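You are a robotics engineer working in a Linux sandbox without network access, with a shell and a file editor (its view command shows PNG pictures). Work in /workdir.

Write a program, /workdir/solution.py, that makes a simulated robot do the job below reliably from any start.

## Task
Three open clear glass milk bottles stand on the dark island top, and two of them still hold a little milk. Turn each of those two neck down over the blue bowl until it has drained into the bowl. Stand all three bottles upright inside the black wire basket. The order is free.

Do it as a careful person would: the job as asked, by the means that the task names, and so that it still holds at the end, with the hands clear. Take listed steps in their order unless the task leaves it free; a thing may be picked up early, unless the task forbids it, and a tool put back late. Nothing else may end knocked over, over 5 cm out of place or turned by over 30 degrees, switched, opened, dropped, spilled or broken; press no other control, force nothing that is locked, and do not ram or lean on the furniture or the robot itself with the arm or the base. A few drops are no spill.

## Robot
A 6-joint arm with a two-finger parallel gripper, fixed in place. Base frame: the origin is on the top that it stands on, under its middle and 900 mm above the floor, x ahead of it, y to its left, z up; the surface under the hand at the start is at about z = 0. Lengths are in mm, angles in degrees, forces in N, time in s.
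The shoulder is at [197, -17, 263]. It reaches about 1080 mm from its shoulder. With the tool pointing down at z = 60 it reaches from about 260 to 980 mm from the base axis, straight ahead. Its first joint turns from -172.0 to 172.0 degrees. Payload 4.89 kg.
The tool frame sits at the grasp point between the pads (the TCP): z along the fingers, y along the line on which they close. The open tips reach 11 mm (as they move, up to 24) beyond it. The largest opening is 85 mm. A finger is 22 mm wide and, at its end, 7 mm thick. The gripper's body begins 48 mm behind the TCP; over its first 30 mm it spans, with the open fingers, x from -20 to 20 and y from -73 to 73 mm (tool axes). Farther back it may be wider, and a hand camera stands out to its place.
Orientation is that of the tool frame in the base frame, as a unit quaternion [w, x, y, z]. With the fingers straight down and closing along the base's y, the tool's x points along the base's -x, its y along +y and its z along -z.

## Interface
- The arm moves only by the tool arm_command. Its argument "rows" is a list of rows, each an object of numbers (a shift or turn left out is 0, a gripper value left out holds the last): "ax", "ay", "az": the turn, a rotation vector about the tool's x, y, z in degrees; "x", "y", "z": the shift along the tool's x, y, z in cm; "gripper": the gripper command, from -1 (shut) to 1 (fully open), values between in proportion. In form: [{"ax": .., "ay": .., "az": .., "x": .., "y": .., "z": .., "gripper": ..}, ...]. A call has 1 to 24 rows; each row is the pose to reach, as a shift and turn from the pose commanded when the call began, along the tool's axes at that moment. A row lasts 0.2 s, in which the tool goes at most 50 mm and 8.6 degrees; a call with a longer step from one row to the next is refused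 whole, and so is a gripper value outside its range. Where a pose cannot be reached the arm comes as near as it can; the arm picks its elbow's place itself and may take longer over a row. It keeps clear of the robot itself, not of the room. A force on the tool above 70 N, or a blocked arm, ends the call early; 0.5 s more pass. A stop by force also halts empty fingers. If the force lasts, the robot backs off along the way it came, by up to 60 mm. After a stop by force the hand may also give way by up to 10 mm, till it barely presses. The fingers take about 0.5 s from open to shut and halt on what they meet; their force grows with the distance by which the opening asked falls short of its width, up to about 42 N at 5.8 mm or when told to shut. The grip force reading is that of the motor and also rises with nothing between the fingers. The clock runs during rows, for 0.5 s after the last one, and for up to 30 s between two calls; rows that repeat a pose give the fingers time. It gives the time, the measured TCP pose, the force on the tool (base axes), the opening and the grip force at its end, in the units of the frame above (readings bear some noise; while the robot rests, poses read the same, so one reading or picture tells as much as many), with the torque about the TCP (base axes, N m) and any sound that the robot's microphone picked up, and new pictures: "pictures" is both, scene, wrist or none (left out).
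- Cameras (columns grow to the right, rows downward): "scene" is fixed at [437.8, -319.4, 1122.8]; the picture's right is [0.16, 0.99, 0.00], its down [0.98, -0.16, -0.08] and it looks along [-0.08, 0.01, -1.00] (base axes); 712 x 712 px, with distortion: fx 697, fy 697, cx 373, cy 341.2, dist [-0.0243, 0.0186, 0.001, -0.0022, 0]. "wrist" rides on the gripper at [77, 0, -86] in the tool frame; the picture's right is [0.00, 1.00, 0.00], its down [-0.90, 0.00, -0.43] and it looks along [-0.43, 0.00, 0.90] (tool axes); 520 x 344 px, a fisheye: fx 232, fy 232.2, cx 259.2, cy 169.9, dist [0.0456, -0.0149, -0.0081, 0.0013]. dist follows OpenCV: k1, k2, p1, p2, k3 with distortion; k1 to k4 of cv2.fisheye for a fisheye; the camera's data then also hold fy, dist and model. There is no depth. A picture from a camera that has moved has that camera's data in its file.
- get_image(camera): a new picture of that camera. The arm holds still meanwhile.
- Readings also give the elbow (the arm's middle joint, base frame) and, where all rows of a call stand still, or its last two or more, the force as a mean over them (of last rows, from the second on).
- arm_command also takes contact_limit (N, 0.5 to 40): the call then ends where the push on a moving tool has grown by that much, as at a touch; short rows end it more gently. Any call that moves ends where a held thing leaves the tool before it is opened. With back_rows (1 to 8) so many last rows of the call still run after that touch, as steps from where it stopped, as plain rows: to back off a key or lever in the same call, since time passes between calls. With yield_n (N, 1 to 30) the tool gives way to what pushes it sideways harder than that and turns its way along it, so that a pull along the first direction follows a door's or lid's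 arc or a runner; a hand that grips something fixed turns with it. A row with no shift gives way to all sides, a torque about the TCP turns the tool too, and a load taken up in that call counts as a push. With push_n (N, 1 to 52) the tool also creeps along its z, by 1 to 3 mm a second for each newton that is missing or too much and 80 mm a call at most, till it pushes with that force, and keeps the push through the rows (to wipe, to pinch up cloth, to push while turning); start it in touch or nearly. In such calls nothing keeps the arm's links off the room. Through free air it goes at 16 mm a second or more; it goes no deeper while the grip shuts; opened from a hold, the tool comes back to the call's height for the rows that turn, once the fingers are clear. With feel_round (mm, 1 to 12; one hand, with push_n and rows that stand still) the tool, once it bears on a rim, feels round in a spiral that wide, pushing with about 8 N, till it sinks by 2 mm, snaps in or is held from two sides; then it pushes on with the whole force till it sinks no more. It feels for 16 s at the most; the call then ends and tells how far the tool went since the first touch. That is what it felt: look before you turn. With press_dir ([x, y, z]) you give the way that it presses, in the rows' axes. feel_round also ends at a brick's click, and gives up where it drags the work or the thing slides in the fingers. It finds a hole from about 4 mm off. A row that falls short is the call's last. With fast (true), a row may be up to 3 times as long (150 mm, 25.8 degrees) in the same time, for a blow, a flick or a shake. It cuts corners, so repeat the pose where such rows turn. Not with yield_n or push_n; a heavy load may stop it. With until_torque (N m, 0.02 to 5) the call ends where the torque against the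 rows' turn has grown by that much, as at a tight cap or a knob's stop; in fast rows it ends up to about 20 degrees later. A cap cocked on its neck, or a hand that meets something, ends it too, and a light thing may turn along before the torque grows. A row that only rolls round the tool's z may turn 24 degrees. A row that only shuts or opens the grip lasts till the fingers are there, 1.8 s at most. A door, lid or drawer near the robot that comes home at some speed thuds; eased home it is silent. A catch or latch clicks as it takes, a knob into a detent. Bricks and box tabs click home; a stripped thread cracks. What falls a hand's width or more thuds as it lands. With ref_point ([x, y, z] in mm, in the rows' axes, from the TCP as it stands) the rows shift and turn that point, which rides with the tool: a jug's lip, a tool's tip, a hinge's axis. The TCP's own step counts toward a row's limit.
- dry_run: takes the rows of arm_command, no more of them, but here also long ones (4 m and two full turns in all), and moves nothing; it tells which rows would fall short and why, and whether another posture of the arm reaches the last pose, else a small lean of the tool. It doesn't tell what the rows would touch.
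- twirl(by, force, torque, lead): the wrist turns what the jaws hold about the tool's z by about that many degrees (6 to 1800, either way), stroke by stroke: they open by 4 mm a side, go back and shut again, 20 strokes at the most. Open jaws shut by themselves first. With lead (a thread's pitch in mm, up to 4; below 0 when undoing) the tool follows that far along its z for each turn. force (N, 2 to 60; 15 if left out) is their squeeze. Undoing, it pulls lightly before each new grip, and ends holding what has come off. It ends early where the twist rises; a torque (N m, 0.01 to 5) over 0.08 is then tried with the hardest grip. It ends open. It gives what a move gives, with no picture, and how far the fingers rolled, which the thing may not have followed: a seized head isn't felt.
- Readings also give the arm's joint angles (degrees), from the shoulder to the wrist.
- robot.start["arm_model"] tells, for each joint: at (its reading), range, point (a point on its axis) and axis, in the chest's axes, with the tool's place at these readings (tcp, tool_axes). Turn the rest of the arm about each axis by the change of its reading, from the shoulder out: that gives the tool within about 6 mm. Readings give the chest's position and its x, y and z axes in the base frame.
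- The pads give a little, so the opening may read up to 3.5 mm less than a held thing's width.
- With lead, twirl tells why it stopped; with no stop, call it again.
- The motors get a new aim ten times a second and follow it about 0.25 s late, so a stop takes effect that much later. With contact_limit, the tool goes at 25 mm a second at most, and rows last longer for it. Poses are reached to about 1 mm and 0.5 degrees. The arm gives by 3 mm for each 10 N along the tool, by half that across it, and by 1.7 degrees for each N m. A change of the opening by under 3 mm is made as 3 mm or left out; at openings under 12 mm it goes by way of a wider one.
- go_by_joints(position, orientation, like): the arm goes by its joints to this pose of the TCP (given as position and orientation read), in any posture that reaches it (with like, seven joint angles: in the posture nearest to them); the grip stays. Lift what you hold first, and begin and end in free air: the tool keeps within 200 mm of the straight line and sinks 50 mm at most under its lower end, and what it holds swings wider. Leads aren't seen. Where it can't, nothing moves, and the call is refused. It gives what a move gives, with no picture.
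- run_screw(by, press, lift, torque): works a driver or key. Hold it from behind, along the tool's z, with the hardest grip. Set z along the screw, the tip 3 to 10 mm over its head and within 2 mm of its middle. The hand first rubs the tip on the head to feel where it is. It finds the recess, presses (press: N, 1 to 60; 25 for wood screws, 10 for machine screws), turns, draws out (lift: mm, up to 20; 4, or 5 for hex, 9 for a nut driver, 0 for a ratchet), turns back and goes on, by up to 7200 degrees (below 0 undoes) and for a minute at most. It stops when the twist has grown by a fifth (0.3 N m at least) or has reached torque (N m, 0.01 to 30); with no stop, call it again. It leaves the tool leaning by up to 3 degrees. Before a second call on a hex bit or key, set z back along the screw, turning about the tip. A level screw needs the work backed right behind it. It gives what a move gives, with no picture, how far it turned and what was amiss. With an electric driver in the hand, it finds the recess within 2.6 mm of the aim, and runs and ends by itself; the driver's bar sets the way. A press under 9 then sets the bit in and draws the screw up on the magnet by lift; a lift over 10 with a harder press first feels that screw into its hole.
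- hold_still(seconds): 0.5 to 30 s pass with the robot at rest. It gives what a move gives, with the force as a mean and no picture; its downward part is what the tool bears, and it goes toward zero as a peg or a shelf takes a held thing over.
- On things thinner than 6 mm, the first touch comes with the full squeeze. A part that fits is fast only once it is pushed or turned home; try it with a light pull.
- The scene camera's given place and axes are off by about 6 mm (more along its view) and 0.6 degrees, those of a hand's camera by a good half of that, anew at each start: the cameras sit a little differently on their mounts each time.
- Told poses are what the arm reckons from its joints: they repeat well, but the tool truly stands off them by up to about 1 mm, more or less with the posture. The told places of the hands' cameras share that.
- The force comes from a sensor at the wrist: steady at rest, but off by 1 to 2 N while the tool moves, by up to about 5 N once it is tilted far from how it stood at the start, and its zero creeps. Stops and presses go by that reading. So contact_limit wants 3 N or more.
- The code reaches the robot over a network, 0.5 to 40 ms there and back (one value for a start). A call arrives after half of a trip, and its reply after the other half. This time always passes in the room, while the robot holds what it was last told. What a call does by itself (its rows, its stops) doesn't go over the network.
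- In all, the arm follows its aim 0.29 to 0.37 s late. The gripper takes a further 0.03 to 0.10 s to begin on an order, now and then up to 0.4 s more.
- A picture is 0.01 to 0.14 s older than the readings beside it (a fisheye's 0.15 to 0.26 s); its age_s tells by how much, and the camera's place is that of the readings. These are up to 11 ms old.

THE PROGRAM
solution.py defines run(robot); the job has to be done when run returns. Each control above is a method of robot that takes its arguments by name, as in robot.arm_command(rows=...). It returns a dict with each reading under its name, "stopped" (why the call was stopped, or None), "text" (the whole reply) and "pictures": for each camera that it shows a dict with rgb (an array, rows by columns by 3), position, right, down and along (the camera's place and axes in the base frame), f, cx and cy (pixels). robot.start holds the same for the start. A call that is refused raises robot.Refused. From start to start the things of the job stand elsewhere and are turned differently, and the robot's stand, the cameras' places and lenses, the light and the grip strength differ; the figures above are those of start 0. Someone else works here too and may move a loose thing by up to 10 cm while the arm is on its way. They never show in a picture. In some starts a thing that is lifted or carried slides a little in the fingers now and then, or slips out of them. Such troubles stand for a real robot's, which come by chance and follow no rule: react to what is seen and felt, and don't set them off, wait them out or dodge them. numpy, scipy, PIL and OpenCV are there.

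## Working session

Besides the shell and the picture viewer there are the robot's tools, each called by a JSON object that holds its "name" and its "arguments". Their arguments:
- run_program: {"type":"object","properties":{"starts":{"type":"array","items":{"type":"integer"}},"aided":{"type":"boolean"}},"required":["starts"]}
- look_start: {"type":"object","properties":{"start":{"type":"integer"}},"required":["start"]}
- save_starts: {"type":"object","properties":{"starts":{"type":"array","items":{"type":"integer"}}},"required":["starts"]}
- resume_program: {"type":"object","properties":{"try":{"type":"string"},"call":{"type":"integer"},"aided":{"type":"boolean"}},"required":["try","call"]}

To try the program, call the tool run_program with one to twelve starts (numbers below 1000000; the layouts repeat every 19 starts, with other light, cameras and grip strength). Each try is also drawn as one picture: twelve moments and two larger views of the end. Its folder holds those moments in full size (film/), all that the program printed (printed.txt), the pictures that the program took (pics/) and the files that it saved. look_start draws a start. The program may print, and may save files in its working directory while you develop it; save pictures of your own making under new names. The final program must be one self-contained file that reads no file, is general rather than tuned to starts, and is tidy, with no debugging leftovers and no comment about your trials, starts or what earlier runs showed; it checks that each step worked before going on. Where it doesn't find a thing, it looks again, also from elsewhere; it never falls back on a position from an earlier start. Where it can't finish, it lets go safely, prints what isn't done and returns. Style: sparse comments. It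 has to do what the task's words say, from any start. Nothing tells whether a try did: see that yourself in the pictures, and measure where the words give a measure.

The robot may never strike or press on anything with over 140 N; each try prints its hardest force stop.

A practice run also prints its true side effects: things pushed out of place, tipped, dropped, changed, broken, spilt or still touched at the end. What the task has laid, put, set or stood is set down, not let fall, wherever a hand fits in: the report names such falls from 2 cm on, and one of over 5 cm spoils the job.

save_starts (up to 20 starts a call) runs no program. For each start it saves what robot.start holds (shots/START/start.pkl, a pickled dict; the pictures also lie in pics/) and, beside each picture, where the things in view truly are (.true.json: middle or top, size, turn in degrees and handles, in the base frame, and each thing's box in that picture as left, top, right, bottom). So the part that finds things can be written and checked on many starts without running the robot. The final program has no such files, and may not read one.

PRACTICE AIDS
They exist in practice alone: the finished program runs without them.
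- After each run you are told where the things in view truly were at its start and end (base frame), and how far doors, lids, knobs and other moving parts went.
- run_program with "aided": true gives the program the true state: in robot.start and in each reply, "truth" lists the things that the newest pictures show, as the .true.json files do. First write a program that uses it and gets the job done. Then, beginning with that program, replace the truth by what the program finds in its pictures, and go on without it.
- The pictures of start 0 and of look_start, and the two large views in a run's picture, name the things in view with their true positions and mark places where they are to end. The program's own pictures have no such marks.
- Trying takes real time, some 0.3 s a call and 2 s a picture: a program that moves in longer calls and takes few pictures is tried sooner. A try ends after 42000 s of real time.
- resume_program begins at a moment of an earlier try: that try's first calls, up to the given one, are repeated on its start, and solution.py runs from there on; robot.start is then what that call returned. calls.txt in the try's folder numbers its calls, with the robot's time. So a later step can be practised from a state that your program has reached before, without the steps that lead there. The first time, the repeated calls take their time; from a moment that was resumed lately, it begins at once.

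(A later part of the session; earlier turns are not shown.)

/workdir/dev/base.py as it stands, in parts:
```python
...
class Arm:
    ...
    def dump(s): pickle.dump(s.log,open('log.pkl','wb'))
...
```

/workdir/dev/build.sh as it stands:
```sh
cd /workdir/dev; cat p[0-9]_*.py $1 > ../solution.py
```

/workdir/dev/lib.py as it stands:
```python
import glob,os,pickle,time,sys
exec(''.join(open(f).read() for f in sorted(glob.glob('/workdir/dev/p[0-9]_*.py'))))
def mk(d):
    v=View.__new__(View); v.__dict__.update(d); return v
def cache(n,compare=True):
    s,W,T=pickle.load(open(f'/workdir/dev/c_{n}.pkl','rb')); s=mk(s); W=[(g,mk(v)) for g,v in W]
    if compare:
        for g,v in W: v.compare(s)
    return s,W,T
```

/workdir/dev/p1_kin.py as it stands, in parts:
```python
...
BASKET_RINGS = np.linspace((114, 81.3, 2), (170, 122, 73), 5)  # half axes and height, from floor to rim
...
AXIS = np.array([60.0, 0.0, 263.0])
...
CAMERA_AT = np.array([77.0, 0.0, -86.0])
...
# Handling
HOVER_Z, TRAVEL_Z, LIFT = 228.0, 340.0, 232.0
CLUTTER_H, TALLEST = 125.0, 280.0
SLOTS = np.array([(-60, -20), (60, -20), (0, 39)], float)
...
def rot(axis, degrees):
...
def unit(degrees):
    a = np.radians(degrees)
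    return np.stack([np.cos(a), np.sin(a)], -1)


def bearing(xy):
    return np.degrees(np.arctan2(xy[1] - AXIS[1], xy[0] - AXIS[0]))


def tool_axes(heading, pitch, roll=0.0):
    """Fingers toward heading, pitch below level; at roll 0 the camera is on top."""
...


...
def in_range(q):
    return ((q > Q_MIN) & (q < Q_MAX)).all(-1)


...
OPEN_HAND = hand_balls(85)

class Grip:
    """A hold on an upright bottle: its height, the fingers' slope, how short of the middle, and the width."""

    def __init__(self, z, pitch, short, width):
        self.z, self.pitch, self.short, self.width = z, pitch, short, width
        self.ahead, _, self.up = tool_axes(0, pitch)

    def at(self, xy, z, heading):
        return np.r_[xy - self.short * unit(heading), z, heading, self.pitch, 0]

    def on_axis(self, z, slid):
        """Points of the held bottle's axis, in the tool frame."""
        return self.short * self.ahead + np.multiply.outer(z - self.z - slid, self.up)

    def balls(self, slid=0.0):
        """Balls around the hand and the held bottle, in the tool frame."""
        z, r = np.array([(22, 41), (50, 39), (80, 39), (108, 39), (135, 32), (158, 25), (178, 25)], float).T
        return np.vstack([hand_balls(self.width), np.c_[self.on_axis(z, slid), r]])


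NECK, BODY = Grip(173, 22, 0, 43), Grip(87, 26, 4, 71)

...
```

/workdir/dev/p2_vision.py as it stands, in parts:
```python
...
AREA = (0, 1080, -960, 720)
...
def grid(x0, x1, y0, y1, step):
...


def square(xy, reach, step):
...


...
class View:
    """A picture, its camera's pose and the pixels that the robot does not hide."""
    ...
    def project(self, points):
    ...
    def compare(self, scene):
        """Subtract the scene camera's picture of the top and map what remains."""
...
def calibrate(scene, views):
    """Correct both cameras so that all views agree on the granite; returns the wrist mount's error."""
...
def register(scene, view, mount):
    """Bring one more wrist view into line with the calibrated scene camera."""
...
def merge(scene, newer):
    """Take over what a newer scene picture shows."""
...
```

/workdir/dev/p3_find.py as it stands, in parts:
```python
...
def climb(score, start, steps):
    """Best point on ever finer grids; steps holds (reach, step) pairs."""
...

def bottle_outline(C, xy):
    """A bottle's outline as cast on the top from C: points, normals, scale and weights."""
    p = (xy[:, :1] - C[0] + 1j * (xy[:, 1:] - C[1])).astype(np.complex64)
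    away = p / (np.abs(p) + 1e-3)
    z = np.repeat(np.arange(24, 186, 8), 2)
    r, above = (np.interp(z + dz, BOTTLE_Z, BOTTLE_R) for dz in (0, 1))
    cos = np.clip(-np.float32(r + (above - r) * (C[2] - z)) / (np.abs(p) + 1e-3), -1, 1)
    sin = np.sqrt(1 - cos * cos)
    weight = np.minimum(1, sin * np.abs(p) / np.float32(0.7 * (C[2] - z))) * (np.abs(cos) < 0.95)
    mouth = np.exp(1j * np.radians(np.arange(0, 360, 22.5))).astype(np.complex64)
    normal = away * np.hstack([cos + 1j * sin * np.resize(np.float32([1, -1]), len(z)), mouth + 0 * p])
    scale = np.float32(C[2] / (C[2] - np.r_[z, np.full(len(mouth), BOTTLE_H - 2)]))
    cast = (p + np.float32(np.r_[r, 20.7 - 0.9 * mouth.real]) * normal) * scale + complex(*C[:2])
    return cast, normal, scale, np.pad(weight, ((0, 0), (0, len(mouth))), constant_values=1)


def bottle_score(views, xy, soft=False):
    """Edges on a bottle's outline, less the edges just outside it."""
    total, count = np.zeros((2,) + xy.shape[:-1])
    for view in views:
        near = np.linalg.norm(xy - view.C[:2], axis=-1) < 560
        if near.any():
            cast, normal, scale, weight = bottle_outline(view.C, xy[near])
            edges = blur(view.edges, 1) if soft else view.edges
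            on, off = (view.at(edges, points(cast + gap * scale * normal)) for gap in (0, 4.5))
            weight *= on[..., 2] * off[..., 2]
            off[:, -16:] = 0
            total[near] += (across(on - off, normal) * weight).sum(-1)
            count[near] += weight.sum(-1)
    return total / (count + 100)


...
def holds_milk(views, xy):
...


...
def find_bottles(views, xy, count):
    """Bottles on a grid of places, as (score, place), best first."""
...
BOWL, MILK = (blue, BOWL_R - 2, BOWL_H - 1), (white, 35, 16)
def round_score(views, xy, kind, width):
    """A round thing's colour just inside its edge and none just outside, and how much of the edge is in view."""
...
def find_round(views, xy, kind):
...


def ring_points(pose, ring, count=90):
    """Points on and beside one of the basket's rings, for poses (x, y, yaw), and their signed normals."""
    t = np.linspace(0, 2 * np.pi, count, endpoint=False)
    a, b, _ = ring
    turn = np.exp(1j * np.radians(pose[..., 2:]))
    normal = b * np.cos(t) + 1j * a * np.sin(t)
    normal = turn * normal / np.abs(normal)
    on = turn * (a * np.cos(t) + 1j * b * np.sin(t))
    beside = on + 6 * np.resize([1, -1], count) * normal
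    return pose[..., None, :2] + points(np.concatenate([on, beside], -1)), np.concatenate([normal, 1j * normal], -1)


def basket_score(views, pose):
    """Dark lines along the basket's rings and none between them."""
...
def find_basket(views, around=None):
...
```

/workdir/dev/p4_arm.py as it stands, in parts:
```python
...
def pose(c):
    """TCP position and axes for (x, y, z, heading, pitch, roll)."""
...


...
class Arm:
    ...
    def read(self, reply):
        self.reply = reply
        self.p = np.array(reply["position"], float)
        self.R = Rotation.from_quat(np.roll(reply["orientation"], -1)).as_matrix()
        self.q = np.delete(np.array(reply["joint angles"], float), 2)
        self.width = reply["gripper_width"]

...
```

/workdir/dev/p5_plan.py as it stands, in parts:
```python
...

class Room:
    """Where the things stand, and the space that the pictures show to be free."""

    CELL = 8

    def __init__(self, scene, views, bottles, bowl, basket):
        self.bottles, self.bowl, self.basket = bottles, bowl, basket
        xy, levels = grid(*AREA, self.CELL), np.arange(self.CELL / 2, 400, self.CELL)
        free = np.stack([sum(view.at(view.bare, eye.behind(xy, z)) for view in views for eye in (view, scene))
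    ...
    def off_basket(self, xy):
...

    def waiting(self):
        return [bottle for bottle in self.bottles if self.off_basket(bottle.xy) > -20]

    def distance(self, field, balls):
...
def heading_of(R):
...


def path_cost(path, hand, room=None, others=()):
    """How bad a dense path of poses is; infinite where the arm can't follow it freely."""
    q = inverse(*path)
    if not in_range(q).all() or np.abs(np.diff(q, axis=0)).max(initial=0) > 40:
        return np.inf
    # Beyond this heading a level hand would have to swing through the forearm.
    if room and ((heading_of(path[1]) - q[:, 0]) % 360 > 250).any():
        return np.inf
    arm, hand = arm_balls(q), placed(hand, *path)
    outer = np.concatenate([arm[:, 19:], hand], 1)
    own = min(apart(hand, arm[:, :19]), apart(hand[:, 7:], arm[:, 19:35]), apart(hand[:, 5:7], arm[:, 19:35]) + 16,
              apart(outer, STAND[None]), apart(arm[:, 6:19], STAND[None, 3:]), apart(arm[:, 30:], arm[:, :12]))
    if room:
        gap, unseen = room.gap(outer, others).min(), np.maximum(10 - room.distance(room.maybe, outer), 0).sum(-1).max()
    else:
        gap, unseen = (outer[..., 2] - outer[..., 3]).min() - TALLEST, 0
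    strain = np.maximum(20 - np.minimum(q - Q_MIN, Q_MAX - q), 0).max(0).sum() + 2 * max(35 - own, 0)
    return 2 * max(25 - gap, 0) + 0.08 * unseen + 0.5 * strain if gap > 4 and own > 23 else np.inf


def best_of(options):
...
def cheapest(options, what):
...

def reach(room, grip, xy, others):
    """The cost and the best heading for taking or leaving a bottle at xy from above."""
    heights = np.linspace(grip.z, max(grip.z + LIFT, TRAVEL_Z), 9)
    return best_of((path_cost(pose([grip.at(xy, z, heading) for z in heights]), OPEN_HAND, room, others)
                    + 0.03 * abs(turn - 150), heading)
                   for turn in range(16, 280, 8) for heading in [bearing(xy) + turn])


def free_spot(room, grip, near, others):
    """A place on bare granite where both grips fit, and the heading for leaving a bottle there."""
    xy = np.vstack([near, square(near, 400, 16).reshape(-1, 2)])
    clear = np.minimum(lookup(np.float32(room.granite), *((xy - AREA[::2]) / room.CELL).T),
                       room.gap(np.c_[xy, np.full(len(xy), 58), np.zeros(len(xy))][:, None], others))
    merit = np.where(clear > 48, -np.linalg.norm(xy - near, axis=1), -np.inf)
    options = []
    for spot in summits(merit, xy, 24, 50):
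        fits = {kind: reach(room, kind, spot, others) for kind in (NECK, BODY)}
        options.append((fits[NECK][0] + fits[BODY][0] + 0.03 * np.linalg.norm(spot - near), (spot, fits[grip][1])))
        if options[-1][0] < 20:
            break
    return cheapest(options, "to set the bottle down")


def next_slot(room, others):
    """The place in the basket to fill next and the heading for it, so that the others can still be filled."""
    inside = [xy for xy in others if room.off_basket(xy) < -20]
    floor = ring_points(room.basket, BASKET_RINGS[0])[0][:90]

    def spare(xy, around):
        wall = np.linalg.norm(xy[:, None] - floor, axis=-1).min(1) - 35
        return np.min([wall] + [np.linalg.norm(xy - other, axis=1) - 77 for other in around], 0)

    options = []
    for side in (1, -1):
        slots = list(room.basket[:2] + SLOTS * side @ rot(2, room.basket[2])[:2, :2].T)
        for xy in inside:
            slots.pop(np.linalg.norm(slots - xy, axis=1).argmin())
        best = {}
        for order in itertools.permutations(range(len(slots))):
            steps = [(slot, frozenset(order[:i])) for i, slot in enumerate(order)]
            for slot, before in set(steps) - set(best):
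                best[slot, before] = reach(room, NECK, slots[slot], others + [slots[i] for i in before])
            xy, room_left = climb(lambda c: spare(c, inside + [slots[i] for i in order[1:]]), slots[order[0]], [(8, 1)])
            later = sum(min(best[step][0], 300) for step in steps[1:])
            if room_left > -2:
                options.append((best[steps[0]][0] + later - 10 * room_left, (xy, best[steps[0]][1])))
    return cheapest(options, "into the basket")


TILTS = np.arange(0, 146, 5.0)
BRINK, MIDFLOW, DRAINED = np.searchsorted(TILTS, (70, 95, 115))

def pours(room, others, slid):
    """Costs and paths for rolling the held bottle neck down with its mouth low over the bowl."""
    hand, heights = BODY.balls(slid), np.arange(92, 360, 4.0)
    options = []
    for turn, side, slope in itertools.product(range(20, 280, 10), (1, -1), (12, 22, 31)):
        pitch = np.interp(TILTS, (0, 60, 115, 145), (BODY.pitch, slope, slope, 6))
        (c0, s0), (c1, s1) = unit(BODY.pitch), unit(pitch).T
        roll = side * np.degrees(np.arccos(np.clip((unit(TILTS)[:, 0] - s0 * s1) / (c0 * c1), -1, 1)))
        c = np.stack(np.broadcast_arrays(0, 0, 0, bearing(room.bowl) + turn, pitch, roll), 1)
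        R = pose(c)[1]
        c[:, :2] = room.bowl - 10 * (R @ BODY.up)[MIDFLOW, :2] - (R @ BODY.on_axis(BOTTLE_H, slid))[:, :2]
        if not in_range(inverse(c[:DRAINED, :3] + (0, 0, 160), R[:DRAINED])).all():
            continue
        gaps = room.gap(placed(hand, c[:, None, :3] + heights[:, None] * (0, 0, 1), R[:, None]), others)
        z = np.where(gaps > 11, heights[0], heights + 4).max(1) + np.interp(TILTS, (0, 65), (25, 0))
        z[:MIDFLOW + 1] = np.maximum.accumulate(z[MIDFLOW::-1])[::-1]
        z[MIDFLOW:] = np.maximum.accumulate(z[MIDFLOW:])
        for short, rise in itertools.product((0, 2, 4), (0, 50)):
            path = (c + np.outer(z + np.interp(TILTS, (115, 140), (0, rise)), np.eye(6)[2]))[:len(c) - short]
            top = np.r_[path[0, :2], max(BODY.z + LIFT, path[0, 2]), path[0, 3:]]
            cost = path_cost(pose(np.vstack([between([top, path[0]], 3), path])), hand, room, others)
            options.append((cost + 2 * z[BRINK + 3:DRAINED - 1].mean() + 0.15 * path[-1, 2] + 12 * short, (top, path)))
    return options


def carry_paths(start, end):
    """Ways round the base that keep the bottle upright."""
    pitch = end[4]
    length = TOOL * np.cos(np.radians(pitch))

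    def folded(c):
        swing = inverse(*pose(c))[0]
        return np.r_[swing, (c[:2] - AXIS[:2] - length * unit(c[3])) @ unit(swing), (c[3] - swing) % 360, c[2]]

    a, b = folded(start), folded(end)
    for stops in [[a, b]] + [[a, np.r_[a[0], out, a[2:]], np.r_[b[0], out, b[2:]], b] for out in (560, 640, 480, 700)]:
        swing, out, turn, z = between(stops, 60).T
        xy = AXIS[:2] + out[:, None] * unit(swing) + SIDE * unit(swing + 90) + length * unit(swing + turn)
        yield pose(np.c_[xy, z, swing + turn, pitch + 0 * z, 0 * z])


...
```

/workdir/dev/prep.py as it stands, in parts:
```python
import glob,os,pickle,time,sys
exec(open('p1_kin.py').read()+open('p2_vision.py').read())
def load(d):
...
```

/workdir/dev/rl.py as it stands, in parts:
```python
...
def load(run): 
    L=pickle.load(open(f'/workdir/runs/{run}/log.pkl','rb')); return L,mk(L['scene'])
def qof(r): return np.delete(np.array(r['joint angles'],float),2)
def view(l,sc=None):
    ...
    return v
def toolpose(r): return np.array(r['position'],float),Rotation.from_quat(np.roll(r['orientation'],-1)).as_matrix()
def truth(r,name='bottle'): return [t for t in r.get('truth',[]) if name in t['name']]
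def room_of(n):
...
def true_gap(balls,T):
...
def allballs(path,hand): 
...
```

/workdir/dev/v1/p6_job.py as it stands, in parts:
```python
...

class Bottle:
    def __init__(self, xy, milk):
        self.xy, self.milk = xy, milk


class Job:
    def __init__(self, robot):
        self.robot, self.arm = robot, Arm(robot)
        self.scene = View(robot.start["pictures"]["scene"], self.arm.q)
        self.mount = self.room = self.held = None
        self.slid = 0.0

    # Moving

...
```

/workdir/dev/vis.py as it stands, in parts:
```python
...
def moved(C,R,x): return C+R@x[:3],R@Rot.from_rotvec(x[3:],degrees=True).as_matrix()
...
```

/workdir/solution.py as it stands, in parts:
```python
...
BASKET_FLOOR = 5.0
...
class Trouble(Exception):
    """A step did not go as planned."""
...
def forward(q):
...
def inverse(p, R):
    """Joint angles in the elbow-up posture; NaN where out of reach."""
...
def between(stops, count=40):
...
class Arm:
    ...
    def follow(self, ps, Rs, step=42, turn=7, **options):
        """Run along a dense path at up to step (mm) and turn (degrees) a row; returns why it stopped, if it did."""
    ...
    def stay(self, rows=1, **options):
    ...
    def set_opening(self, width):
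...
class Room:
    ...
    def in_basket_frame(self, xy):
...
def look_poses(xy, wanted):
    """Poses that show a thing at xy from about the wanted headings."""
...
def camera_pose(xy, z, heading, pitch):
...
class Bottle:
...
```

View /workdir/dev/a.png

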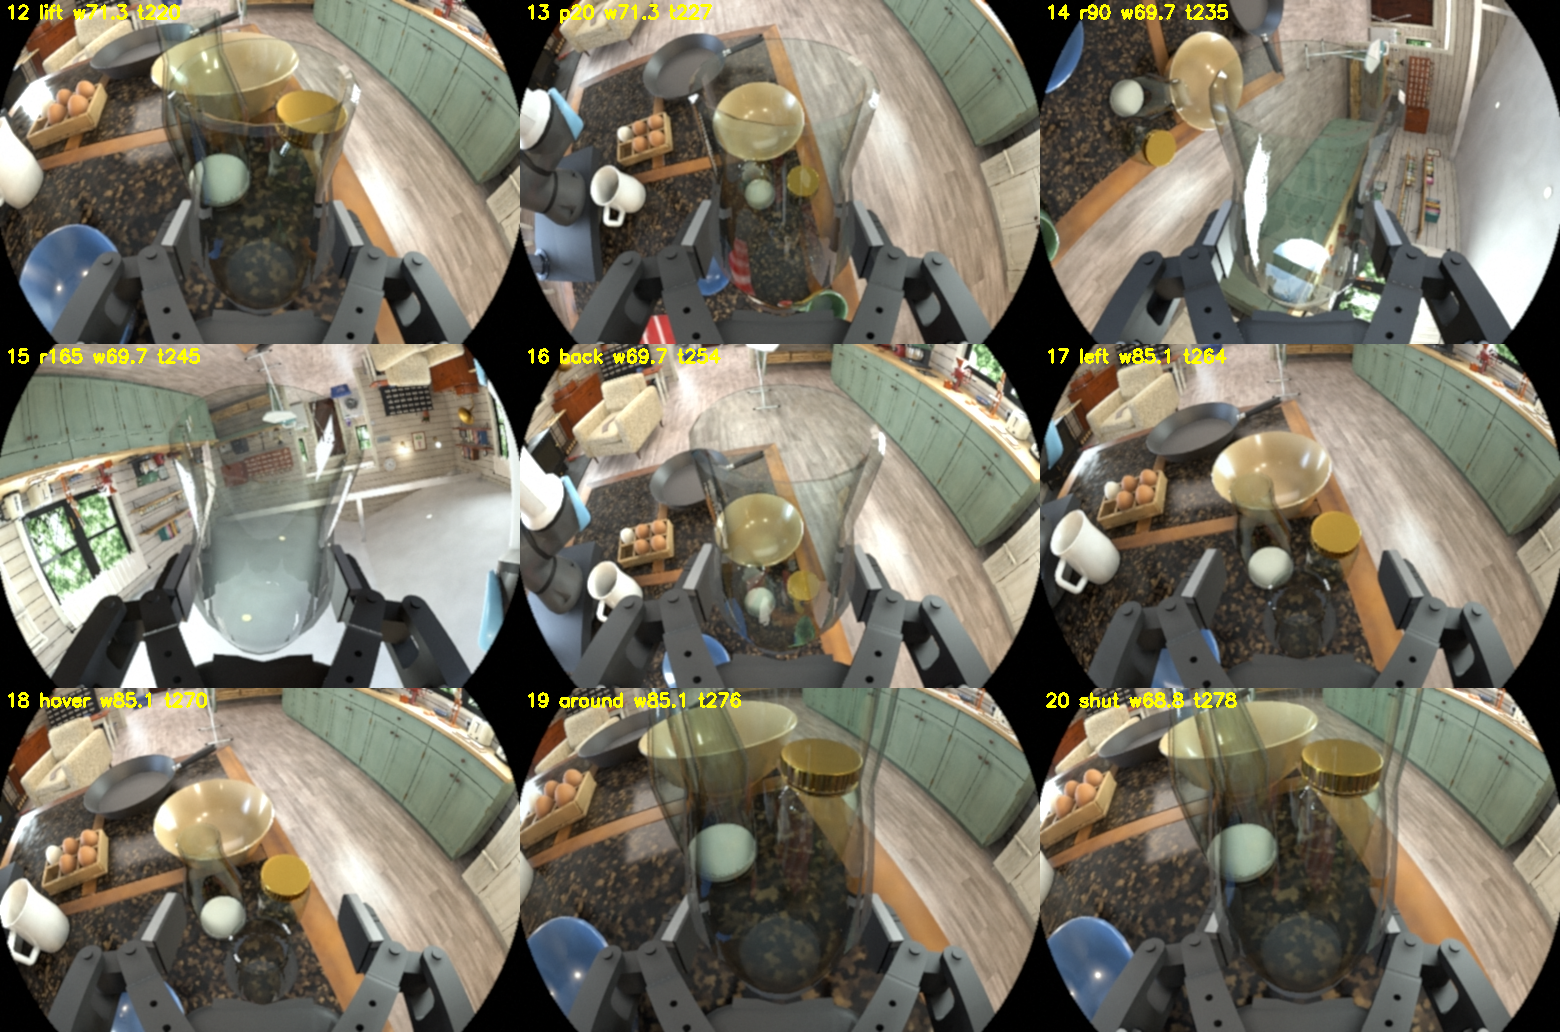

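```bash
cd /workdir/dev; mkdir -p v2; cp p*_*.py hook.py v2/
python - <<'EOF'
import re
s=open('p1_kin.py').read()
s=s.replace("HOVER_Z, TRAVEL_Z, LIFT = 228.0, 340.0, 232.0","HOVER_Z, TRAVEL_Z, LIFT = 235.0, 340.0, 232.0")
old=s[s.index("class Grip:"):s.index("    def on_axis")]
new='''class Grip:
    """A hold on an upright bottle: its height, the fingers' slope, how short of the middle, and the width."""

    def __init__(self, z, pitch, short, width):
        self.z, self.pitch, self.short, self.width = z, pitch, short, width
        self.ahead, _, self.up = tool_axes(0, pitch)

    def at(self, xy, z, heading):
        return np.r_[xy - self.short * unit(heading), z, heading, self.pitch, 0]

    def peek(self, xy, z, heading):
        """A pose near the way down from which the camera sees the bottle a little from the side."""
        camera = CAMERA_AT @ self.ahead - self.short
        return self.at(xy + (np.copysign(95, camera) - camera) * unit(heading), z, heading)

'''
s=s.replace(old,new).replace("Grip(173, 22, 0, 43)","Grip(186, 75, 2, 43)")
open('p1_kin.py','w').write(s)

s=open('p5_plan.py').read()
s=s.replace('''    if room and ((heading_of(path[1]) - q[:, 0]) % 360 > 250).any():''','''    if room and (((heading_of(path[1]) - q[:, 0]) % 360 > 250) & (path[1][:, 2, 2] > -0.7)).any():''')
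old=s[s.index("def reach("):s.index("def free_spot")]
new='''def reach(room, grip, xy, others):
    """The cost and the best heading for taking or leaving a bottle at xy from above."""
    def way(heading):
        return pose([grip.peek(xy, z, heading) for z in (TRAVEL_Z, HOVER_Z)]
                    + [grip.at(xy, z, heading) for z in np.linspace(grip.z, grip.z + LIFT, 9)])

    return best_of((path_cost(way(heading), OPEN_HAND, room, others) + 0.03 * abs(turn - 150), heading)
                   for turn in range(16, 348, 8) for heading in [bearing(xy) + turn])


'''
s=s.replace(old,new)
old=s[s.index("def next_slot("):s.index("TILTS =")]
new='''def next_slot(room, others):
    """The place in the basket to fill next and the heading for it, so that the rest can still be filled."""
    inside = [xy for xy in others if room.in_basket(xy)]
    floor = ring_points(room.basket, BASKET_RINGS[0])[0][:90]

    def spare(xy, around):
        wall = np.linalg.norm(xy[:, None] - floor, axis=-1).min(1) - 35
        return np.min([wall] + [np.linalg.norm(xy - other, axis=1) - 77 for other in around], 0)

    options = []
    for side in (1, -1):
        slots = list(room.basket[:2] + SLOTS * side @ rot(2, room.basket[2])[:2, :2].T)
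        for xy in inside:
            slots.pop(np.linalg.norm(slots - xy, axis=1).argmin())
        *later, farthest = sorted(slots, key=lambda xy: np.linalg.norm(xy - AXIS[:2]))
        xy, room_left = climb(lambda c: spare(c, inside + later), farthest, [(10, 1)])
        cost, heading = reach(room, NECK, xy, others)
        cost += sum(min(reach(room, NECK, slot, others + [xy])[0], 300) for slot in later)
        if room_left > -3:
            options.append((cost - 10 * room_left, (xy, heading)))
    return cheapest(options, "into the basket")


'''
s=s.replace(old,new)
s=s.replace('''    def waiting(self):
        return [bottle for bottle in self.bottles if self.off_basket(bottle.xy) > -20]
''','''    def in_basket(self, xy):
        return self.off_basket(xy) < -40

    def waiting(self):
        return [bottle for bottle in self.bottles if bottle.milk or not self.in_basket(bottle.xy)]

    def others(self, bottle):
        return [other.xy for other in self.bottles if other is not bottle]
''')
s=s.replace("(70, 95, 115)","(80, 95, 115)").replace("z[BRINK + 3:DRAINED - 1]","z[BRINK + 1:DRAINED - 1]")
s=s.replace('''def carry_paths(''','''def next_bottle(room):
    """The bottle to take next and the grip for it; one that can't be taken by its body is first moved by its neck."""
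    options = [(reach(room, NECK, bottle.xy, room.others(bottle))[0], (bottle, NECK))
               for bottle in room.waiting() if not bottle.milk]
    if not np.isfinite(best_of(options)[0]):
        for bottle in (bottle for bottle in room.bottles if bottle.milk):
            cost = reach(room, BODY, bottle.xy, room.others(bottle))[0]
            grip = BODY if cost < 45 or (bottle.handled and np.isfinite(cost)) else NECK
            options.append((min(cost, 45) + best_of(pours(room, room.others(bottle), 0))[0], (bottle, grip)))
    return cheapest(options, "to a bottle")


def carry_paths(''')
s=s.replace('''class Room:''','''class Bottle:
    def __init__(self, xy, milk):
        self.xy, self.milk, self.handled = xy, milk, False


class Room:''')
open('p5_plan.py','w').write(s)
s=open('p6_job.py').read()
s=s[:s.index("class Bottle:")]+s[s.index("class Job:"):]
open('p6_job.py','w').write(s)
EOF
cat > t9.py <<'EOF'
from rl import *
def carry(room,grip,a,b,oth): return '%.0f'%min(path_cost(p,grip.balls(),room,oth) for p in carry_paths(a,b))
for n in (map(int,sys.argv[1:]) if len(sys.argv)>1 else range(19,38)):
    room,T=room_of(n); t0=time.time(); print(n,end=' ')
    try:
      for it in range(8):
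        if not room.waiting(): break
        b,grip=next_bottle(room); oth=room.others(b); c,h=reach(room,grip,b.xy,oth); cur=grip.at(b.xy,grip.z+LIFT,h)
        print('|','B' if grip is BODY else 'N','%.0f/%.0f'%(c,true_gap(allballs([grip.at(b.xy,grip.z,h)],OPEN_HAND),T)),end=' ')
        if grip is BODY:
            top,p=cheapest(pours(room,oth,0),'pour')
            print('c'+carry(room,grip,cur,top,oth),'P e%.0f z%.0f,%.0f,%.0f'%(TILTS[len(p)-1],p[18,2],p[21,2],p[-1,2]),end=' '); cur=top; b.milk=False
        if grip is BODY or b.milk:
            xy,h=free_spot(room,grip,b.xy,oth); print('A%.0f'%np.linalg.norm(xy-b.xy),end=' ')
        else: xy,h=next_slot(room,oth); print('S%.0f'%reach(room,NECK,xy,oth)[0],end=' ')
        b.xy=xy; b.handled=True; print('c'+carry(room,grip,cur,grip.at(xy,grip.z+LIFT,h),oth),end=' ')
    except Trouble as e: print('TROUBLE',e,end='')
    print('t%.0f'%(time.time()-t0),flush=True)
EOF
(python t9.py 19 20 21 22 23 24 25 26 27 > o1.txt & python t9.py 28 29 30 31 32 33 34 35 36 37 > o2.txt; wait); cat o1.txt o2.txt
```

```text
19 | N 0/104 S0 c0 | B 3/149 c0 P e145 z112,124,172 A0 c0 | N 0/203 S0 c0 | B 2/42 c0 P e145 z112,124,172 A0 c0 | N 0/114 S12 c0 t21
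20 | N 0/130 S0 c0 | B 0/71 c0 P e145 z108,120,172 A51 c0 | N 17/75 S0 c0 | B 1/35 c0 P e145 z108,120,172 A0 c0 | N 0/128 S12 c0 t20
21 | N 0/106 S1 c2 | B 0/84 c0 P e145 z108,120,172 A0 c0 | N 0/149 S0 c0 | B 2/65 c0 P e145 z108,120,172 A0 c0 | N 0/123 S11 c0 t20
22 | N 5/65 S0 c2 | B 0/52 c0 P e145 z112,120,172 A0 c0 | N 0/153 S0 c0 | B 0/63 c0 P e145 z108,120,172 A0 c0 | N 0/206 S12 c0 t20
23 | N 0/70 S1 c0 | B 2/57 c0 P e145 z108,120,172 A0 c0 | N 0/116 S0 c0 | N 0/74 A58 c0 | B 1/35 c0 P e145 z108,120,172 A0 c0 | N 0/88 S12 c0 t23
24 | N 0/94 S1 c0 | B 2/78 c0 P e145 z108,120,172 A0 c0 | N 0/176 S1 c0 | B 2/39 c0 P e145 z108,120,172 A0 c0 | N 0/113 S11 c0 t17
25 | N 0/113 S0 c1 | B 2/43 c0 P e145 z108,120,172 A0 c0 | N 0/187 S0 c0 | B 2/39 c0 P e145 z108,120,172 A0 c0 | N 0/116 S12 c0 t17
26 | N 0/75 S0 c0 | B 7/107 c0 P e145 z108,120,172 A0 c0 | N 0/151 S0 c0 | B 2/27 c0 P e145 z108,120,172 A0 c0 | N 0/108 S12 c0 t17
27 | N 0/82 S3 c10 | B 18/39 c0 P e145 z108,120,172 A0 c0 | N 0/83 S1 c2 | B 1/57 c0 P e145 z108,120,172 A0 c0 | N 0/107 S11 c0 t17
28 | N 1/79 S0 c0 | B 29/18 c0 P e145 z108,120,172 A51 c0 | N 0/99 S0 c0 | B 1/45 c0 P e145 z108,120,172 A0 c0 | N 0/142 S12 c0 t21
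29 | N 0/97 S0 c0 | B 2/44 c0 P e145 z108,120,172 A0 c0 | N 0/183 S0 c0 | B 3/31 c0 P e145 z108,120,172 A0 c0 | N 0/110 S12 c0 t20
30 | N 0/75 S0 c0 | B 0/81 c0 P e145 z108,120,172 A0 c0 | N 1/125 S0 c0 | B 2/63 c0 P e145 z108,120,172 A0 c0 | N 0/128 S12 c0 t21
31 | N 0/80 S0 c0 | B 2/69 c0 P e145 z108,120,172 A0 c0 | N 0/206 S0 c0 | B 14/43 c0 P e145 z108,120,172 A0 c0 | N 0/111 S12 c0 t21
32 | N 0/96 S0 c0 | B 0/99 c0 P e145 z108,120,172 A0 c0 | N 1/186 S0 c0 | B 13/32 c1 P e145 z108,120,172 A0 c1 | N 0/102 S12 c0 t18
33 | N 7/86 S0 c0 | B 2/69 c0 P e145 z112,124,196 A0 c0 | N 0/198 S0 c0 | B 0/98 c0 P e145 z108,120,172 A0 c0 | N 4/129 S12 c0 t17
34 | N 0/109 S0 c0 | B 1/50 c0 P e145 z108,120,172 A0 c0 | N 3/102 S0 c0 | B 1/35 c0 P e145 z108,120,172 A0 c0 | N 0/117 S12 c0 t17
35 | N 8/78 S6 c1 | B 0/114 c0 P e145 z108,120,172 A0 c0 | N 0/130 S3 c0 | B 2/32 c0 P e145 z108,120,172 A0 c0 | N 0/110 S11 c0 t17
36 | N 0/64 S1 c0 | B 1/96 c0 P e145 z112,132,172 A0 c0 | N 0/136 S0 c0 | B 1/46 c0 P e145 z112,132,172 A0 c0 | N 0/116 S12 c0 t18
37 | N 0/82 S3 c0 | B 0/128 c0 P e145 z108,120,172 A0 c0 | N 0/143 S2 c0 | B 1/41 c0 P e145 z108,120,172 A0 c0 | N 0/113 S3 c0 t18
```

```bash
cd /workdir/dev
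python - <<'EOF'
s=open('p3_find.py').read()
s=s.replace('''def bottle_outline(C, xy):''','''def bottle_outline(C, xy, lift):''')
s=s.replace("np.float32(r + (above - r) * (C[2] - z))","np.float32(r + (above - r) * (C[2] - lift - z))").replace("np.float32(0.7 * (C[2] - z))","np.float32(0.7 * (C[2] - lift - z))")
s=s.replace("C[2] / (C[2] - np.r_[z,","C[2] / (C[2] - lift - np.r_[z,")
s=s.replace("def bottle_score(views, xy, soft=False):","def bottle_score(views, xy, soft=False, lift=0.0):").replace("bottle_outline(view.C, xy[near])","bottle_outline(view.C, xy[near], lift)")
s=s.replace('''def ring_points(''','''def moved_to(views, xy, kind):
    """Where a round thing is now, if it has plainly left xy."""
    (before,), (seen,) = round_score(views, xy[None], kind, 6)
    now, score = find_round(views, square(xy, 120, 8).reshape(-1, 2), kind)
    return now if seen > 0.25 and score > max(0.3, 1.5 * before) else xy


def bottle_near(view, xy, reach):
    """The best place for a bottle near xy in one close view, and its score."""
    def score(c):
        return bottle_score([view], c) + 0.15 * round_score([view], c, MILK, 4)[0]

    return climb(score, xy, [(reach, 1.5), (1, 0.5)])


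def lifted_by(view, xy, grip):
    """How far above the top the held bottle hangs."""
    lifts = np.arange(0, 46.0)
    if grip is BODY:
        scores = [round_score([view], square(xy, 4, 2).reshape(-1, 2), (white, 35, 16 + lift), 3)[0].max() for lift in lifts]
    else:
        scores = [bottle_score([view], square(xy, 4, 1), lift=lift).max() for lift in lifts]
    return lifts[np.argmax(scores)]


def ring_points(''')
s+='''
def basket_near(views, pose):
    """The basket's pose now, which is the given one unless another fits much better."""
    before = climb(lambda c: basket_score(views, c), pose, [(3, 1.5)])[1]
    now, score = find_basket(views, pose[:2])
    if max(score, before) < 0.04:
        raise Trouble("the basket is not where it was")
    return now if score > 1.4 * before else pose

'''
open('p3_find.py','w').write(s)
s=open('p2_vision.py').read()
s+='''
def forget(scene, xy):
    """Drop the part of the scene picture where a bottle has stood."""
    cv2.fillPoly(scene.mask, [np.int32(np.stack(scene.project(np.c_[xy + 46 * unit(np.arange(0, 360, 20)), np.full(18, 8)]), 1))], 0)

'''
open('p2_vision.py','w').write(s)
EOF
cat > p6_job.py <<'EOF'

# ------------------------------------------------------------------------ job

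# The wrist camera's distance from the arm's axis, its bearing, and the hand's heading from that bearing
SURVEY = [(350, 60, 180), (620, 48, 110), (350, 20, 260), (640, 22, 180), (780, -8, 70), (560, -6, 260),
          (340, -20, 100), (600, -33, 180), (780, -42, 70), (350, -62, 250), (620, -62, 110), (600, -82, 180)]
AROUND = np.array([60, 180, 280])
TEST_LIFT = 35.0


class Job:
    def __init__(self, robot):
        self.arm = Arm(robot)
        self.scene = View(robot.start["pictures"]["scene"], self.arm.q)
        self.mount = self.room = self.held = self.grip = None
        self.slid, self.surveys, self.blocked = 0.0, 0, []

    # Moving

    def check_hold(self):
        if self.held and self.arm.width < 30:
            self.held = self.grip = None
            raise Trouble("the bottle slipped out of the fingers")

    def move(self, path, **options):
        stopped = self.arm.follow(*path, **options)
        self.check_hold()
        if stopped or np.linalg.norm(self.arm.p - path[0][-1]) > 10:
            raise Trouble(f"the arm did not get there ({stopped})")

    def plumb(self, z):
        p, R = self.arm.aim
        return np.array([[p[0], p[1], z]]), R[None]

    def lower(self, z, step=5):
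        """Go straight down to z; tells whether a touch ended it."""
        touched = self.arm.follow(*self.plumb(z), step=step, contact_limit=4.5)
        self.check_hold()
        return bool(touched)

    def travel(self, c):
        """Take the empty hand to a pose, above everything."""
        start, end = self.arm.q, inverse(*pose(c))
        ways = [[start, end]] + [[start, np.r_[(start[0] + end[0]) / 2, 10, 80, 80, 90, turn], end] for turn in (0, end[5])]
        paths = [forward(between(stops)) for stops in ways]
        self.move(cheapest([(path_cost((p[6:], R[6:]), OPEN_HAND) + 40 * i, (p, R)) for i, (p, R) in enumerate(paths)],
                           "for the arm"))

    def here(self):
        p, R = self.arm.aim
        return np.r_[p, heading_of(R), self.grip.pitch, 0]

    def carry(self, c):
        hand, others = self.grip.balls(self.slid), self.room.others(self.held)
        self.move(cheapest([(path_cost(path, hand, self.room, others) + 5 * i, path)
                            for i, path in enumerate(carry_paths(self.here(), c))], "to carry the bottle"), step=36, turn=6)

    def rise(self):
        """Go straight up to where the hand, or what it holds, is above the things."""
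        for z, step in ((HOVER_Z, 15), (self.grip.z + LIFT if self.held else TRAVEL_Z, 30)):
            if self.arm.p[2] < z - 5:
                self.move(self.plumb(z), step=step)

    def let_go(self):
        self.held = self.grip = None
        self.arm.set_opening(85)
        self.rise()

    # Looking

    def look(self, pictures="wrist"):
        """The wrist camera's view and, if asked for, the scene camera's."""
        self.arm.stay(pictures=pictures)
        shots = self.arm.reply["pictures"]
        views = [View(shots[name], self.arm.q, self.grip) for name in ("wrist", "scene") if name in shots]
        for view in views[1:]:
            view.C, view.R = self.scene.C, self.scene.R
            merge(self.scene, view)
        if self.mount is not None:
            register(self.scene, views[0], self.mount)
            views[0].compare(self.scene)
        return views

    def look_at(self, xy, headings=AROUND):
        views = []
        for c in look_poses(xy, bearing(xy) + headings):
            self.travel(c)
            views.append(self.look()[0])
        return views

    def survey(self):
        """Look over the whole top and find the bowl, the basket and the bottles."""
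        turn = (0, 7, -6)[self.surveys % 3]
        self.surveys += 1
        views = []
        for i, (r, angle, heading) in enumerate(SURVEY):
            self.travel(camera_pose(AXIS[:2] + r * unit(angle + turn), 450, angle + turn + heading, 64.5))
            views.append(self.look("both" if i in (0, 1, 9, 11) else "wrist")[0])
        if self.mount is None:
            self.mount = calibrate(self.scene, views)
        for view in views:
            view.compare(self.scene)

        bowl, bowl_fit = find_round(views, grid(*AREA, 10).reshape(-1, 2), BOWL)
        basket, basket_fit = find_basket(views)
        found = find_bottles(views, grid(*AREA, 4), 14)
        doubtful = [xy for score, xy in found[:5] if 0.7 * found[2][0] < score < 1.4 * found[3][0]]
        for xy in doubtful:
            views += self.look_at(xy, AROUND[::2])
        if doubtful:
            found = find_bottles(views, grid(*AREA, 4), 14)
        bottles = [Bottle(xy, holds_milk(views, xy)) for score, xy in found[:3] if score > 0.14]
        self.note("survey", bowl, bowl_fit, basket, basket_fit, [(round(s, 2), xy) for s, xy in found[:5]], [b.milk for b in bottles], len(doubtful))
        if bowl_fit < 0.35 or basket_fit < 0.06 or (len(bottles) < 3 and self.surveys < 3):
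            raise Trouble("the bowl, the basket or a bottle was not found")
        self.room = Room(self.scene, views, bottles, bowl, basket)

    def search(self, bottle):
        """Look all round for a bottle that is not where it was."""
        self.let_go()
        views = self.look_at(bottle.xy)
        found = [(score, xy) for score, xy in find_bottles(views, square(bottle.xy, 128, 4), 8)
                 if all(np.linalg.norm(xy - other) > 60 for other in self.room.others(bottle))]
        self.note("search", bottle.xy, [(round(s, 2), xy) for s, xy in found[:3]])
        if not found or found[0][0] < 0.12:
            raise Trouble("a bottle is not where it was")
        bottle.xy = found[0][1]
        bottle.milk = holds_milk(views, bottle.xy)

    def watch(self, views):
        """Follow the bowl and the standing bottles with milk, which someone may have moved."""
        room = self.room
        room.bowl = moved_to(views, room.bowl, BOWL)
        for bottle in room.bottles:
            if bottle.milk and bottle is not self.held:
                xy = moved_to(views, bottle.xy, MILK)
                if all(np.linalg.norm(xy - other) > 60 for other in room.others(bottle)):
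                    bottle.xy = xy

    def basket_stays(self):
        """Check the basket's place, and follow it and its bottles if it was moved."""
        room = self.room
        now = basket_near(self.look(), room.basket)
        if now is room.basket:
            return True
        now[2] = room.basket[2] + (now[2] - room.basket[2] + 90) % 180 - 90
        for bottle in room.bottles:
            if bottle is not self.held and room.in_basket(bottle.xy):
                bottle.xy = now[:2] + rot(2, now[2])[:2, :2] @ room.in_basket_frame(bottle.xy)
        room.basket = now
        return False

    def note(self, *what):
        pass

    # Handling

    def pick(self, bottle, grip):
        heading = cheapest([reach(self.room, grip, bottle.xy, self.room.others(bottle))], "to a bottle")
        self.travel(grip.peek(bottle.xy, TRAVEL_Z, heading))
        self.move(self.plumb(HOVER_Z), step=25)
        view, = self.look()
        xy, score = bottle_near(view, bottle.xy, 24)
        if score < 0.08:
            return self.search(bottle)
        bottle.xy = xy
        if holds_milk([view], xy) != bottle.milk:
            bottle.milk = not bottle.milk
            return self.rise()

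        self.move(pose([grip.at(xy, HOVER_Z, heading)]), step=15)
        if self.lower(grip.z):
            return self.search(bottle)
        self.arm.set_opening(0)
        if abs(self.arm.width - grip.width) > 6:
            return self.search(bottle)
        self.held, self.grip, self.slid = bottle, grip, 0.0
        self.arm.follow(*self.plumb(grip.z + TEST_LIFT), step=7)
        if self.arm.width < 30:
            return self.let_go()
        slid = TEST_LIFT - lifted_by(self.look()[0], xy, grip)
        if slid > 9 or abs(self.arm.width - grip.width) > 6:
            self.lower(grip.z - 8, step=3)
            return self.let_go()
        self.slid = max(slid, 0)
        forget(self.scene, xy)
        self.rise()
        self.watch(self.look("both"))

    def drain(self):
        """Roll the bottle neck down over the bowl, slowly while the milk runs."""
        start, bowl = self.here(), self.room.bowl
        top, path = cheapest(pours(self.room, self.room.others(self.held), self.slid), "to pour")
        self.carry(top)
        stops = np.vstack([top, path])
        try:
            self.move(pose(between(stops[:BRINK + 2], 4)), step=20, turn=3.5)
            views = self.look("both")
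            self.watch(views)
            if self.room.bowl is bowl and round_score(views[:1], bowl[None], BOWL, 10)[0][0] > 0.3:
                self.move(pose(between(path[BRINK:DRAINED + 1], 4)), step=6, turn=0.9)
                self.move(pose(between(path[DRAINED:], 4)), step=10, turn=3)
                self.arm.stay(15)
                self.held.milk = False
        finally:
            p, R = pose(stops)
            reached = np.argmin(np.linalg.norm(p - self.arm.p, axis=1) + 200 * np.linalg.norm(R - self.arm.R, axis=(1, 2)))
            self.arm.follow(*pose(between(stops[reached::-1], 4)), step=25, turn=5)
        self.check_hold()
        if self.held.milk:
            self.carry(start)
            self.watch(views + self.look("both"))
            if self.room.bowl is bowl:
                raise Trouble("the bowl is not where it was")

    def set_down(self, xy, floor):
        """Lower the bottle till it stands, and let go."""
        level = self.grip.z + self.slid + floor
        touched = self.lower(level + 12) or self.lower(level - 12, step=2)
        self.note("touch", self.arm.p[2] - level, touched, self.arm.width)
        if not touched or self.arm.p[2] > level + 26:
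            self.blocked.append(xy)
            raise Trouble("the bottle found no footing")
        self.held.xy, self.held.handled = xy, True
        self.let_go()

    def set_aside(self):
        self.watch(self.look("both"))
        xy, heading = free_spot(self.room, self.grip, self.held.xy, self.room.others(self.held) + self.blocked)
        self.carry(self.grip.at(xy, self.grip.z + LIFT, heading))
        self.set_down(xy, 0)

    def stand_in_basket(self):
        xy, heading = next_slot(self.room, self.room.others(self.held))
        self.carry(NECK.at(xy, NECK.z + LIFT, heading))
        if self.basket_stays():
            if self.lower(NECK.z + 125):
                raise Trouble("something is in the way over the basket")
            if self.basket_stays():
                return self.set_down(xy, BASKET_FLOOR)
            self.rise()

    def step(self):
        if not self.held:
            self.pick(*next_bottle(self.room))
        elif self.grip is BODY and self.held.milk:
            self.drain()
        elif self.grip is BODY or self.held.milk:
            self.set_aside()
        else:
            self.stand_in_basket()

    def verify(self):
        views = self.look_at(self.room.basket[:2])
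        fits = [climb(lambda c: bottle_score(views, c), bottle.xy, [(12, 1.5)]) for bottle in self.room.bottles]
        self.note("verify", fits, [holds_milk(views, xy) for xy, _ in fits])
        done = sum(score > 0.05 and not holds_milk(views, xy) for xy, score in fits)
        if done < 3:
            raise Trouble(f"only {done} drained bottles stand in the basket")

    def clear_hand(self):
        """Get the hand up and empty, with any bottle stood on the top."""
        for _ in range(3):
            try:
                self.arm.stay()
                self.check_hold()
                if self.held:
                    self.rise()
                    self.set_aside()
                return self.let_go()
            except Trouble as trouble:
                print(f"While letting go: {trouble}.")

    def do(self):
        for _ in range(6):
            try:
                self.survey()
                for _ in range(30):
                    if not (self.held or self.room.waiting()):
                        return self.verify()
                    self.step()
                raise Trouble("the job makes no headway")
            except Trouble as trouble:
                print(f"Starting afresh: {trouble}.")
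                self.clear_hand()
                if self.held:
                    break
        print("Not done.")


def run(robot):
    Job(robot).do()
EOF
cat > hook.py <<'EOF'


import pickle, traceback, sys
np.set_printoptions(precision=2, suppress=True, linewidth=200, legacy="1.25")
CONTROL = True
_LOG, _notes, _J = [], [], []
_look = Job.look
def _logged(self, *a, tag=None, **k):
    views = _look(self, *a, **k)
    f = sys._getframe(1)
    tag = tag or (f.f_code.co_name if f.f_code.co_name != "look_at" else f.f_back.f_code.co_name)
    room = self.room and dict(bowl=self.room.bowl, basket=self.room.basket, bottles=[(b.xy, b.milk, b is self.held) for b in self.room.bottles])
    _LOG.append(dict(tag=tag, reply=dict(self.arm.reply), held={NECK: "neck", BODY: "body"}.get(self.grip), pose=(views[0].C, views[0].R), room=room, slid=self.slid,
                     ref=None if tag == "survey" or len(views) < 2 else (self.scene.rgb.clip(0, 255).astype(np.uint8), self.scene.mask > 0)))
    return views
Job.look = _logged
_survey = Job.survey
def _surveyed(self):
    try:
        _survey(self)
    finally:
        _LOG[-1]["ref"] = (self.scene.rgb.clip(0, 255).astype(np.uint8), self.scene.mask > 0)
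Job.survey = _surveyed
def note(*w):
    _notes.append(" ".join(str(round(x, 3) if isinstance(x, (float, np.floating)) else x) for x in (len(_LOG) - 1, round(_J[0].arm.reply["clock"])) + w))
Job.note = lambda self, *w: note(*w)
def _true(name, xy):
    ts = [t for t in _J[0].arm.reply.get("truth", []) if name in t["name"] and "centre" in t]
    return min(ts, key=lambda t: np.linalg.norm(np.array(t["centre"][:2]) - xy[:2]), default=None)
_near, _lifted, _basket, _moved = bottle_near, lifted_by, basket_near, moved_to
def bottle_near(view, xy, reach):
    got, score = _near(view, xy, reach); t = _true("bottle", xy)
    note("hover", got - xy, score, holds_milk([view], got), t and got - t["centre"][:2], t and t["tilt"])
    if CONTROL and t:
        c = np.array(t["centre"][:2], float)
        return (c, 1) if np.abs(c - xy).max() < 24 else (xy, 0)
    return got, score
def lifted_by(view, xy, grip):
    got = _lifted(view, xy, grip); t = _true("bottle", xy)
    note("lifted", "NB"[grip is BODY], got, t and t["centre"][2] - 95, _J[0].arm.width, _J[0].arm.reply["finger_force"])
    return t["centre"][2] - 95 if CONTROL and t else got
def basket_near(views, pose):
    t = _true("basket", pose)
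    before = climb(lambda c: basket_score(views, c), pose, [(3, 1.5)]); now, score = find_basket(views, pose[:2])
    note("basket", before[0] - pose, before[1], now - pose, score, t and np.r_[t["centre"][:2], t["yaw"]] - pose)
    if CONTROL and t:
        return pose if np.linalg.norm(t["centre"][:2] - pose[:2]) < 6 else np.r_[t["centre"][:2], t["yaw"]]
    return _basket(views, pose)
def moved_to(views, xy, kind):
    got = _moved(views, xy, kind)
    if got is not xy:
        t = _true("soup" if kind is BOWL else "bottle", got)
        note("moved", "bowl" if kind is BOWL else "milk", xy, got, t and t["centre"])
    return got
for _name in ("pick", "drain", "set_aside", "stand_in_basket", "clear_hand"):
    def _wrap(f, name):
        def g(self, *a):
            note(">", name, *((a[0].xy, a[0].milk, "NB"[a[1] is BODY]) if a else ()))
            return f(self, *a)
        return g
    setattr(Job, _name, _wrap(getattr(Job, _name), _name))
def run(robot):
    job = Job(robot); _J.append(job)
    try:
        job.do()
    except Exception:
        _notes.append(traceback.format_exc())
        print(_notes[-1][-300:])
    open("notes.txt", "w").write("\n".join(_notes) + "\n")
    pickle.dump(dict(start=robot.start, looks=_LOG, scene=job.scene.__dict__, mount=job.mount), open("log.pkl", "wb"))
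EOF
sh build.sh hook.py; cd ..; python -c "import solution"; python -m pyflakes solution.py 2>&1 | head; wc -l solution.py
```

```text
python3.13: No module named pyflakes
1256 solution.py
```

```bash
cd /workdir/dev
cat > mock.py <<'EOF'
from rl import *
import lib, copy
exec(open('hook.py').read(), lib.__dict__)
G=lib.__dict__
L,_=load('010_start0'); PIC=L['start']['pictures']
class Mock:
    class Refused(Exception): pass
    def __init__(s,room):
        s.room=room; s.b=[np.r_[b.xy,95.] for b in room.bottles]; s.hold=None; s.w=85; s.t=0; s.calls=0
        s.p,s.R=toolpose(L['start']); s.start=s.reply(None,'both')
    def reply(s,stopped,pictures):
        q=inverse(s.p,s.R); assert in_range(q),q
        pics={}
        if pictures:
            w=dict(PIC['wrist']); w['position']=s.p+s.R@CAMERA_AT
            for k,v in (('right',(0,1,0)),('down',(-.9,0,-.43)),('along',(-.43,0,.9))): w[k]=s.R@v
            pics['wrist']=w
            if pictures=='both': pics['scene']=PIC['scene']
        truth=[dict(name='bottle',centre=list(b),tilt=0) for b in s.b]+[dict(name='basket',centre=list(s.room.basket[:2])+[52],yaw=s.room.basket[2])]
        return {'position':s.p,'orientation':np.roll(Rotation.from_matrix(s.R).as_quat(),1),'joint angles':np.insert(q,2,0),'gripper_width':s.w,'finger_force':0,'stopped':stopped,'text':'','pictures':pics,'clock':s.t,'truth':truth}
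    def arm_command(s,rows,pictures=None,contact_limit=None):
        assert 1<=len(rows)<=24; p0,R0=s.p,s.R; stopped=None; s.calls+=1
        for r in rows:
            p=p0+10*R0@[r['x'],r['y'],r['z']]; R=R0@Rotation.from_rotvec([r['ax'],r['ay'],r['az']],degrees=True).as_matrix()
            assert np.linalg.norm(p-s.p)<=50 and np.degrees(Rotation.from_matrix(s.R.T@R).magnitude())<=8.6
            s.p,s.R=p,R; s.t+=.2
            if r['gripper']>0: s.hold=None; s.w=85
            elif s.hold is None:
                i=np.argmin([np.linalg.norm(b[:2]-p[:2]) for b in s.b]); s.hold=i,(s.b[i]-p)@R; s.w=43 if p[2]>150 else 71
            if s.hold:
                s.b[s.hold[0]]=b=p+R@s.hold[1]
                if contact_limit and b[2]<95+5*s.room.in_basket(b[:2]): stopped='touch'; break
        s.t+=.5
        return s.reply(stopped,pictures)
room,T=room_of(int(sys.argv[1])); m=Mock(room)
def sv(self):
    self.room=room; self.mount=np.zeros(6)
G['Job'].survey=sv
G['holds_milk']=lambda views,xy: min(room.bottles,key=lambda b:np.linalg.norm(b.xy-xy)).milk
G['moved_to']=lambda v,xy,k: xy
G['round_score']=lambda v,xy,k,w:(np.ones(len(xy)),np.ones(len(xy)))
G['register']=lambda *a:None
G['Job'].verify=lambda s: s.look_at(room.basket[:2])
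os.chdir('/tmp'); t0=time.time(); G['run'](m); print(open('notes.txt').read(),m.calls,m.t,time.time()-t0,m.b)
EOF
python mock.py 23 2>&1 | tail -50
```

```text
-1 0 > pick [ 591. -181.] False N
0 6 hover [ 4.5 -9.5] 0.206 False [ 4.5 -9.5] 0
1 14 lifted N 35.0 35.0 43 0
2 18 > stand_in_basket
3 23 basket [-1.5  3.   3. ] 0.011 [ 63.  151.  300.5] 0.048 [0. 0. 0.]
4 29 basket [ 0.  -1.5  1.5] 0.01 [ 74.  176.5 294. ] 0.058 [0. 0. 0.]
4 36 touch -0.923 True 43
4 40 > pick [ 427. -400.] True B
5 46 hover [-10.5  -4. ] 0.222 True [-10.5  -4. ] 0
6 58 lifted B 0.0 35.0 71 0
7 63 > drain
8 100 > set_aside
9 116 touch -0.923 True 71
9 121 > pick [ 427. -400.] False N
10 127 hover [ -0.5 -10.5] 0.215 False [ -0.5 -10.5] 0
11 135 lifted N 37.0 34.077 43 0
12 139 > stand_in_basket
13 143 basket [ 3. -3.  0.] 0.036 [ 33.  156.  349.5] 0.065 [0. 0. 0.]
14 149 basket [ 0.   0.  -1.5] 0.03 [ 281.5 -244.   332. ] 0.096 [0. 0. 0.]
14 156 touch -0.923 True 43
14 160 > pick [568. -66.] True N
15 167 hover [ 6.5 -8.5] 0.204 True [ 6.5 -8.5] 0
16 175 lifted N 35.0 35.0 43 0
17 179 > set_aside
18 193 touch -0.923 True 43
18 197 > pick [520. -98.] True B
19 203 hover [-0.5 24. ] 0.202 True [-0.5 24. ] 0
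20 215 lifted B 0.0 34.077 71 0
21 220 > drain
22 258 > set_aside
23 274 touch -0.923 True 71
23 279 > pick [520. -98.] False N
24 284 hover [ 6. -9.] 0.203 False [ 6. -9.] 0
25 292 lifted N 34.0 34.077 43 0
26 296 > stand_in_basket
27 303 basket [ 3.   3.  -1.5] 0.01 [203.5 192.5 340.5] 0.056 [0. 0. 0.]
28 309 basket [ 0.  0. -3.] 0.03 [173.5  34.5 314.5] 0.065 [0. 0. 0.]
28 316 touch -0.923 True 43
 147 335.8999999999919 38.36583161354065 [array([ 325.  , -621.  ,   99.08]), array([ 261.  , -676.  ,   99.08]), array([ 389.  , -676.  ,   99.08])]
```

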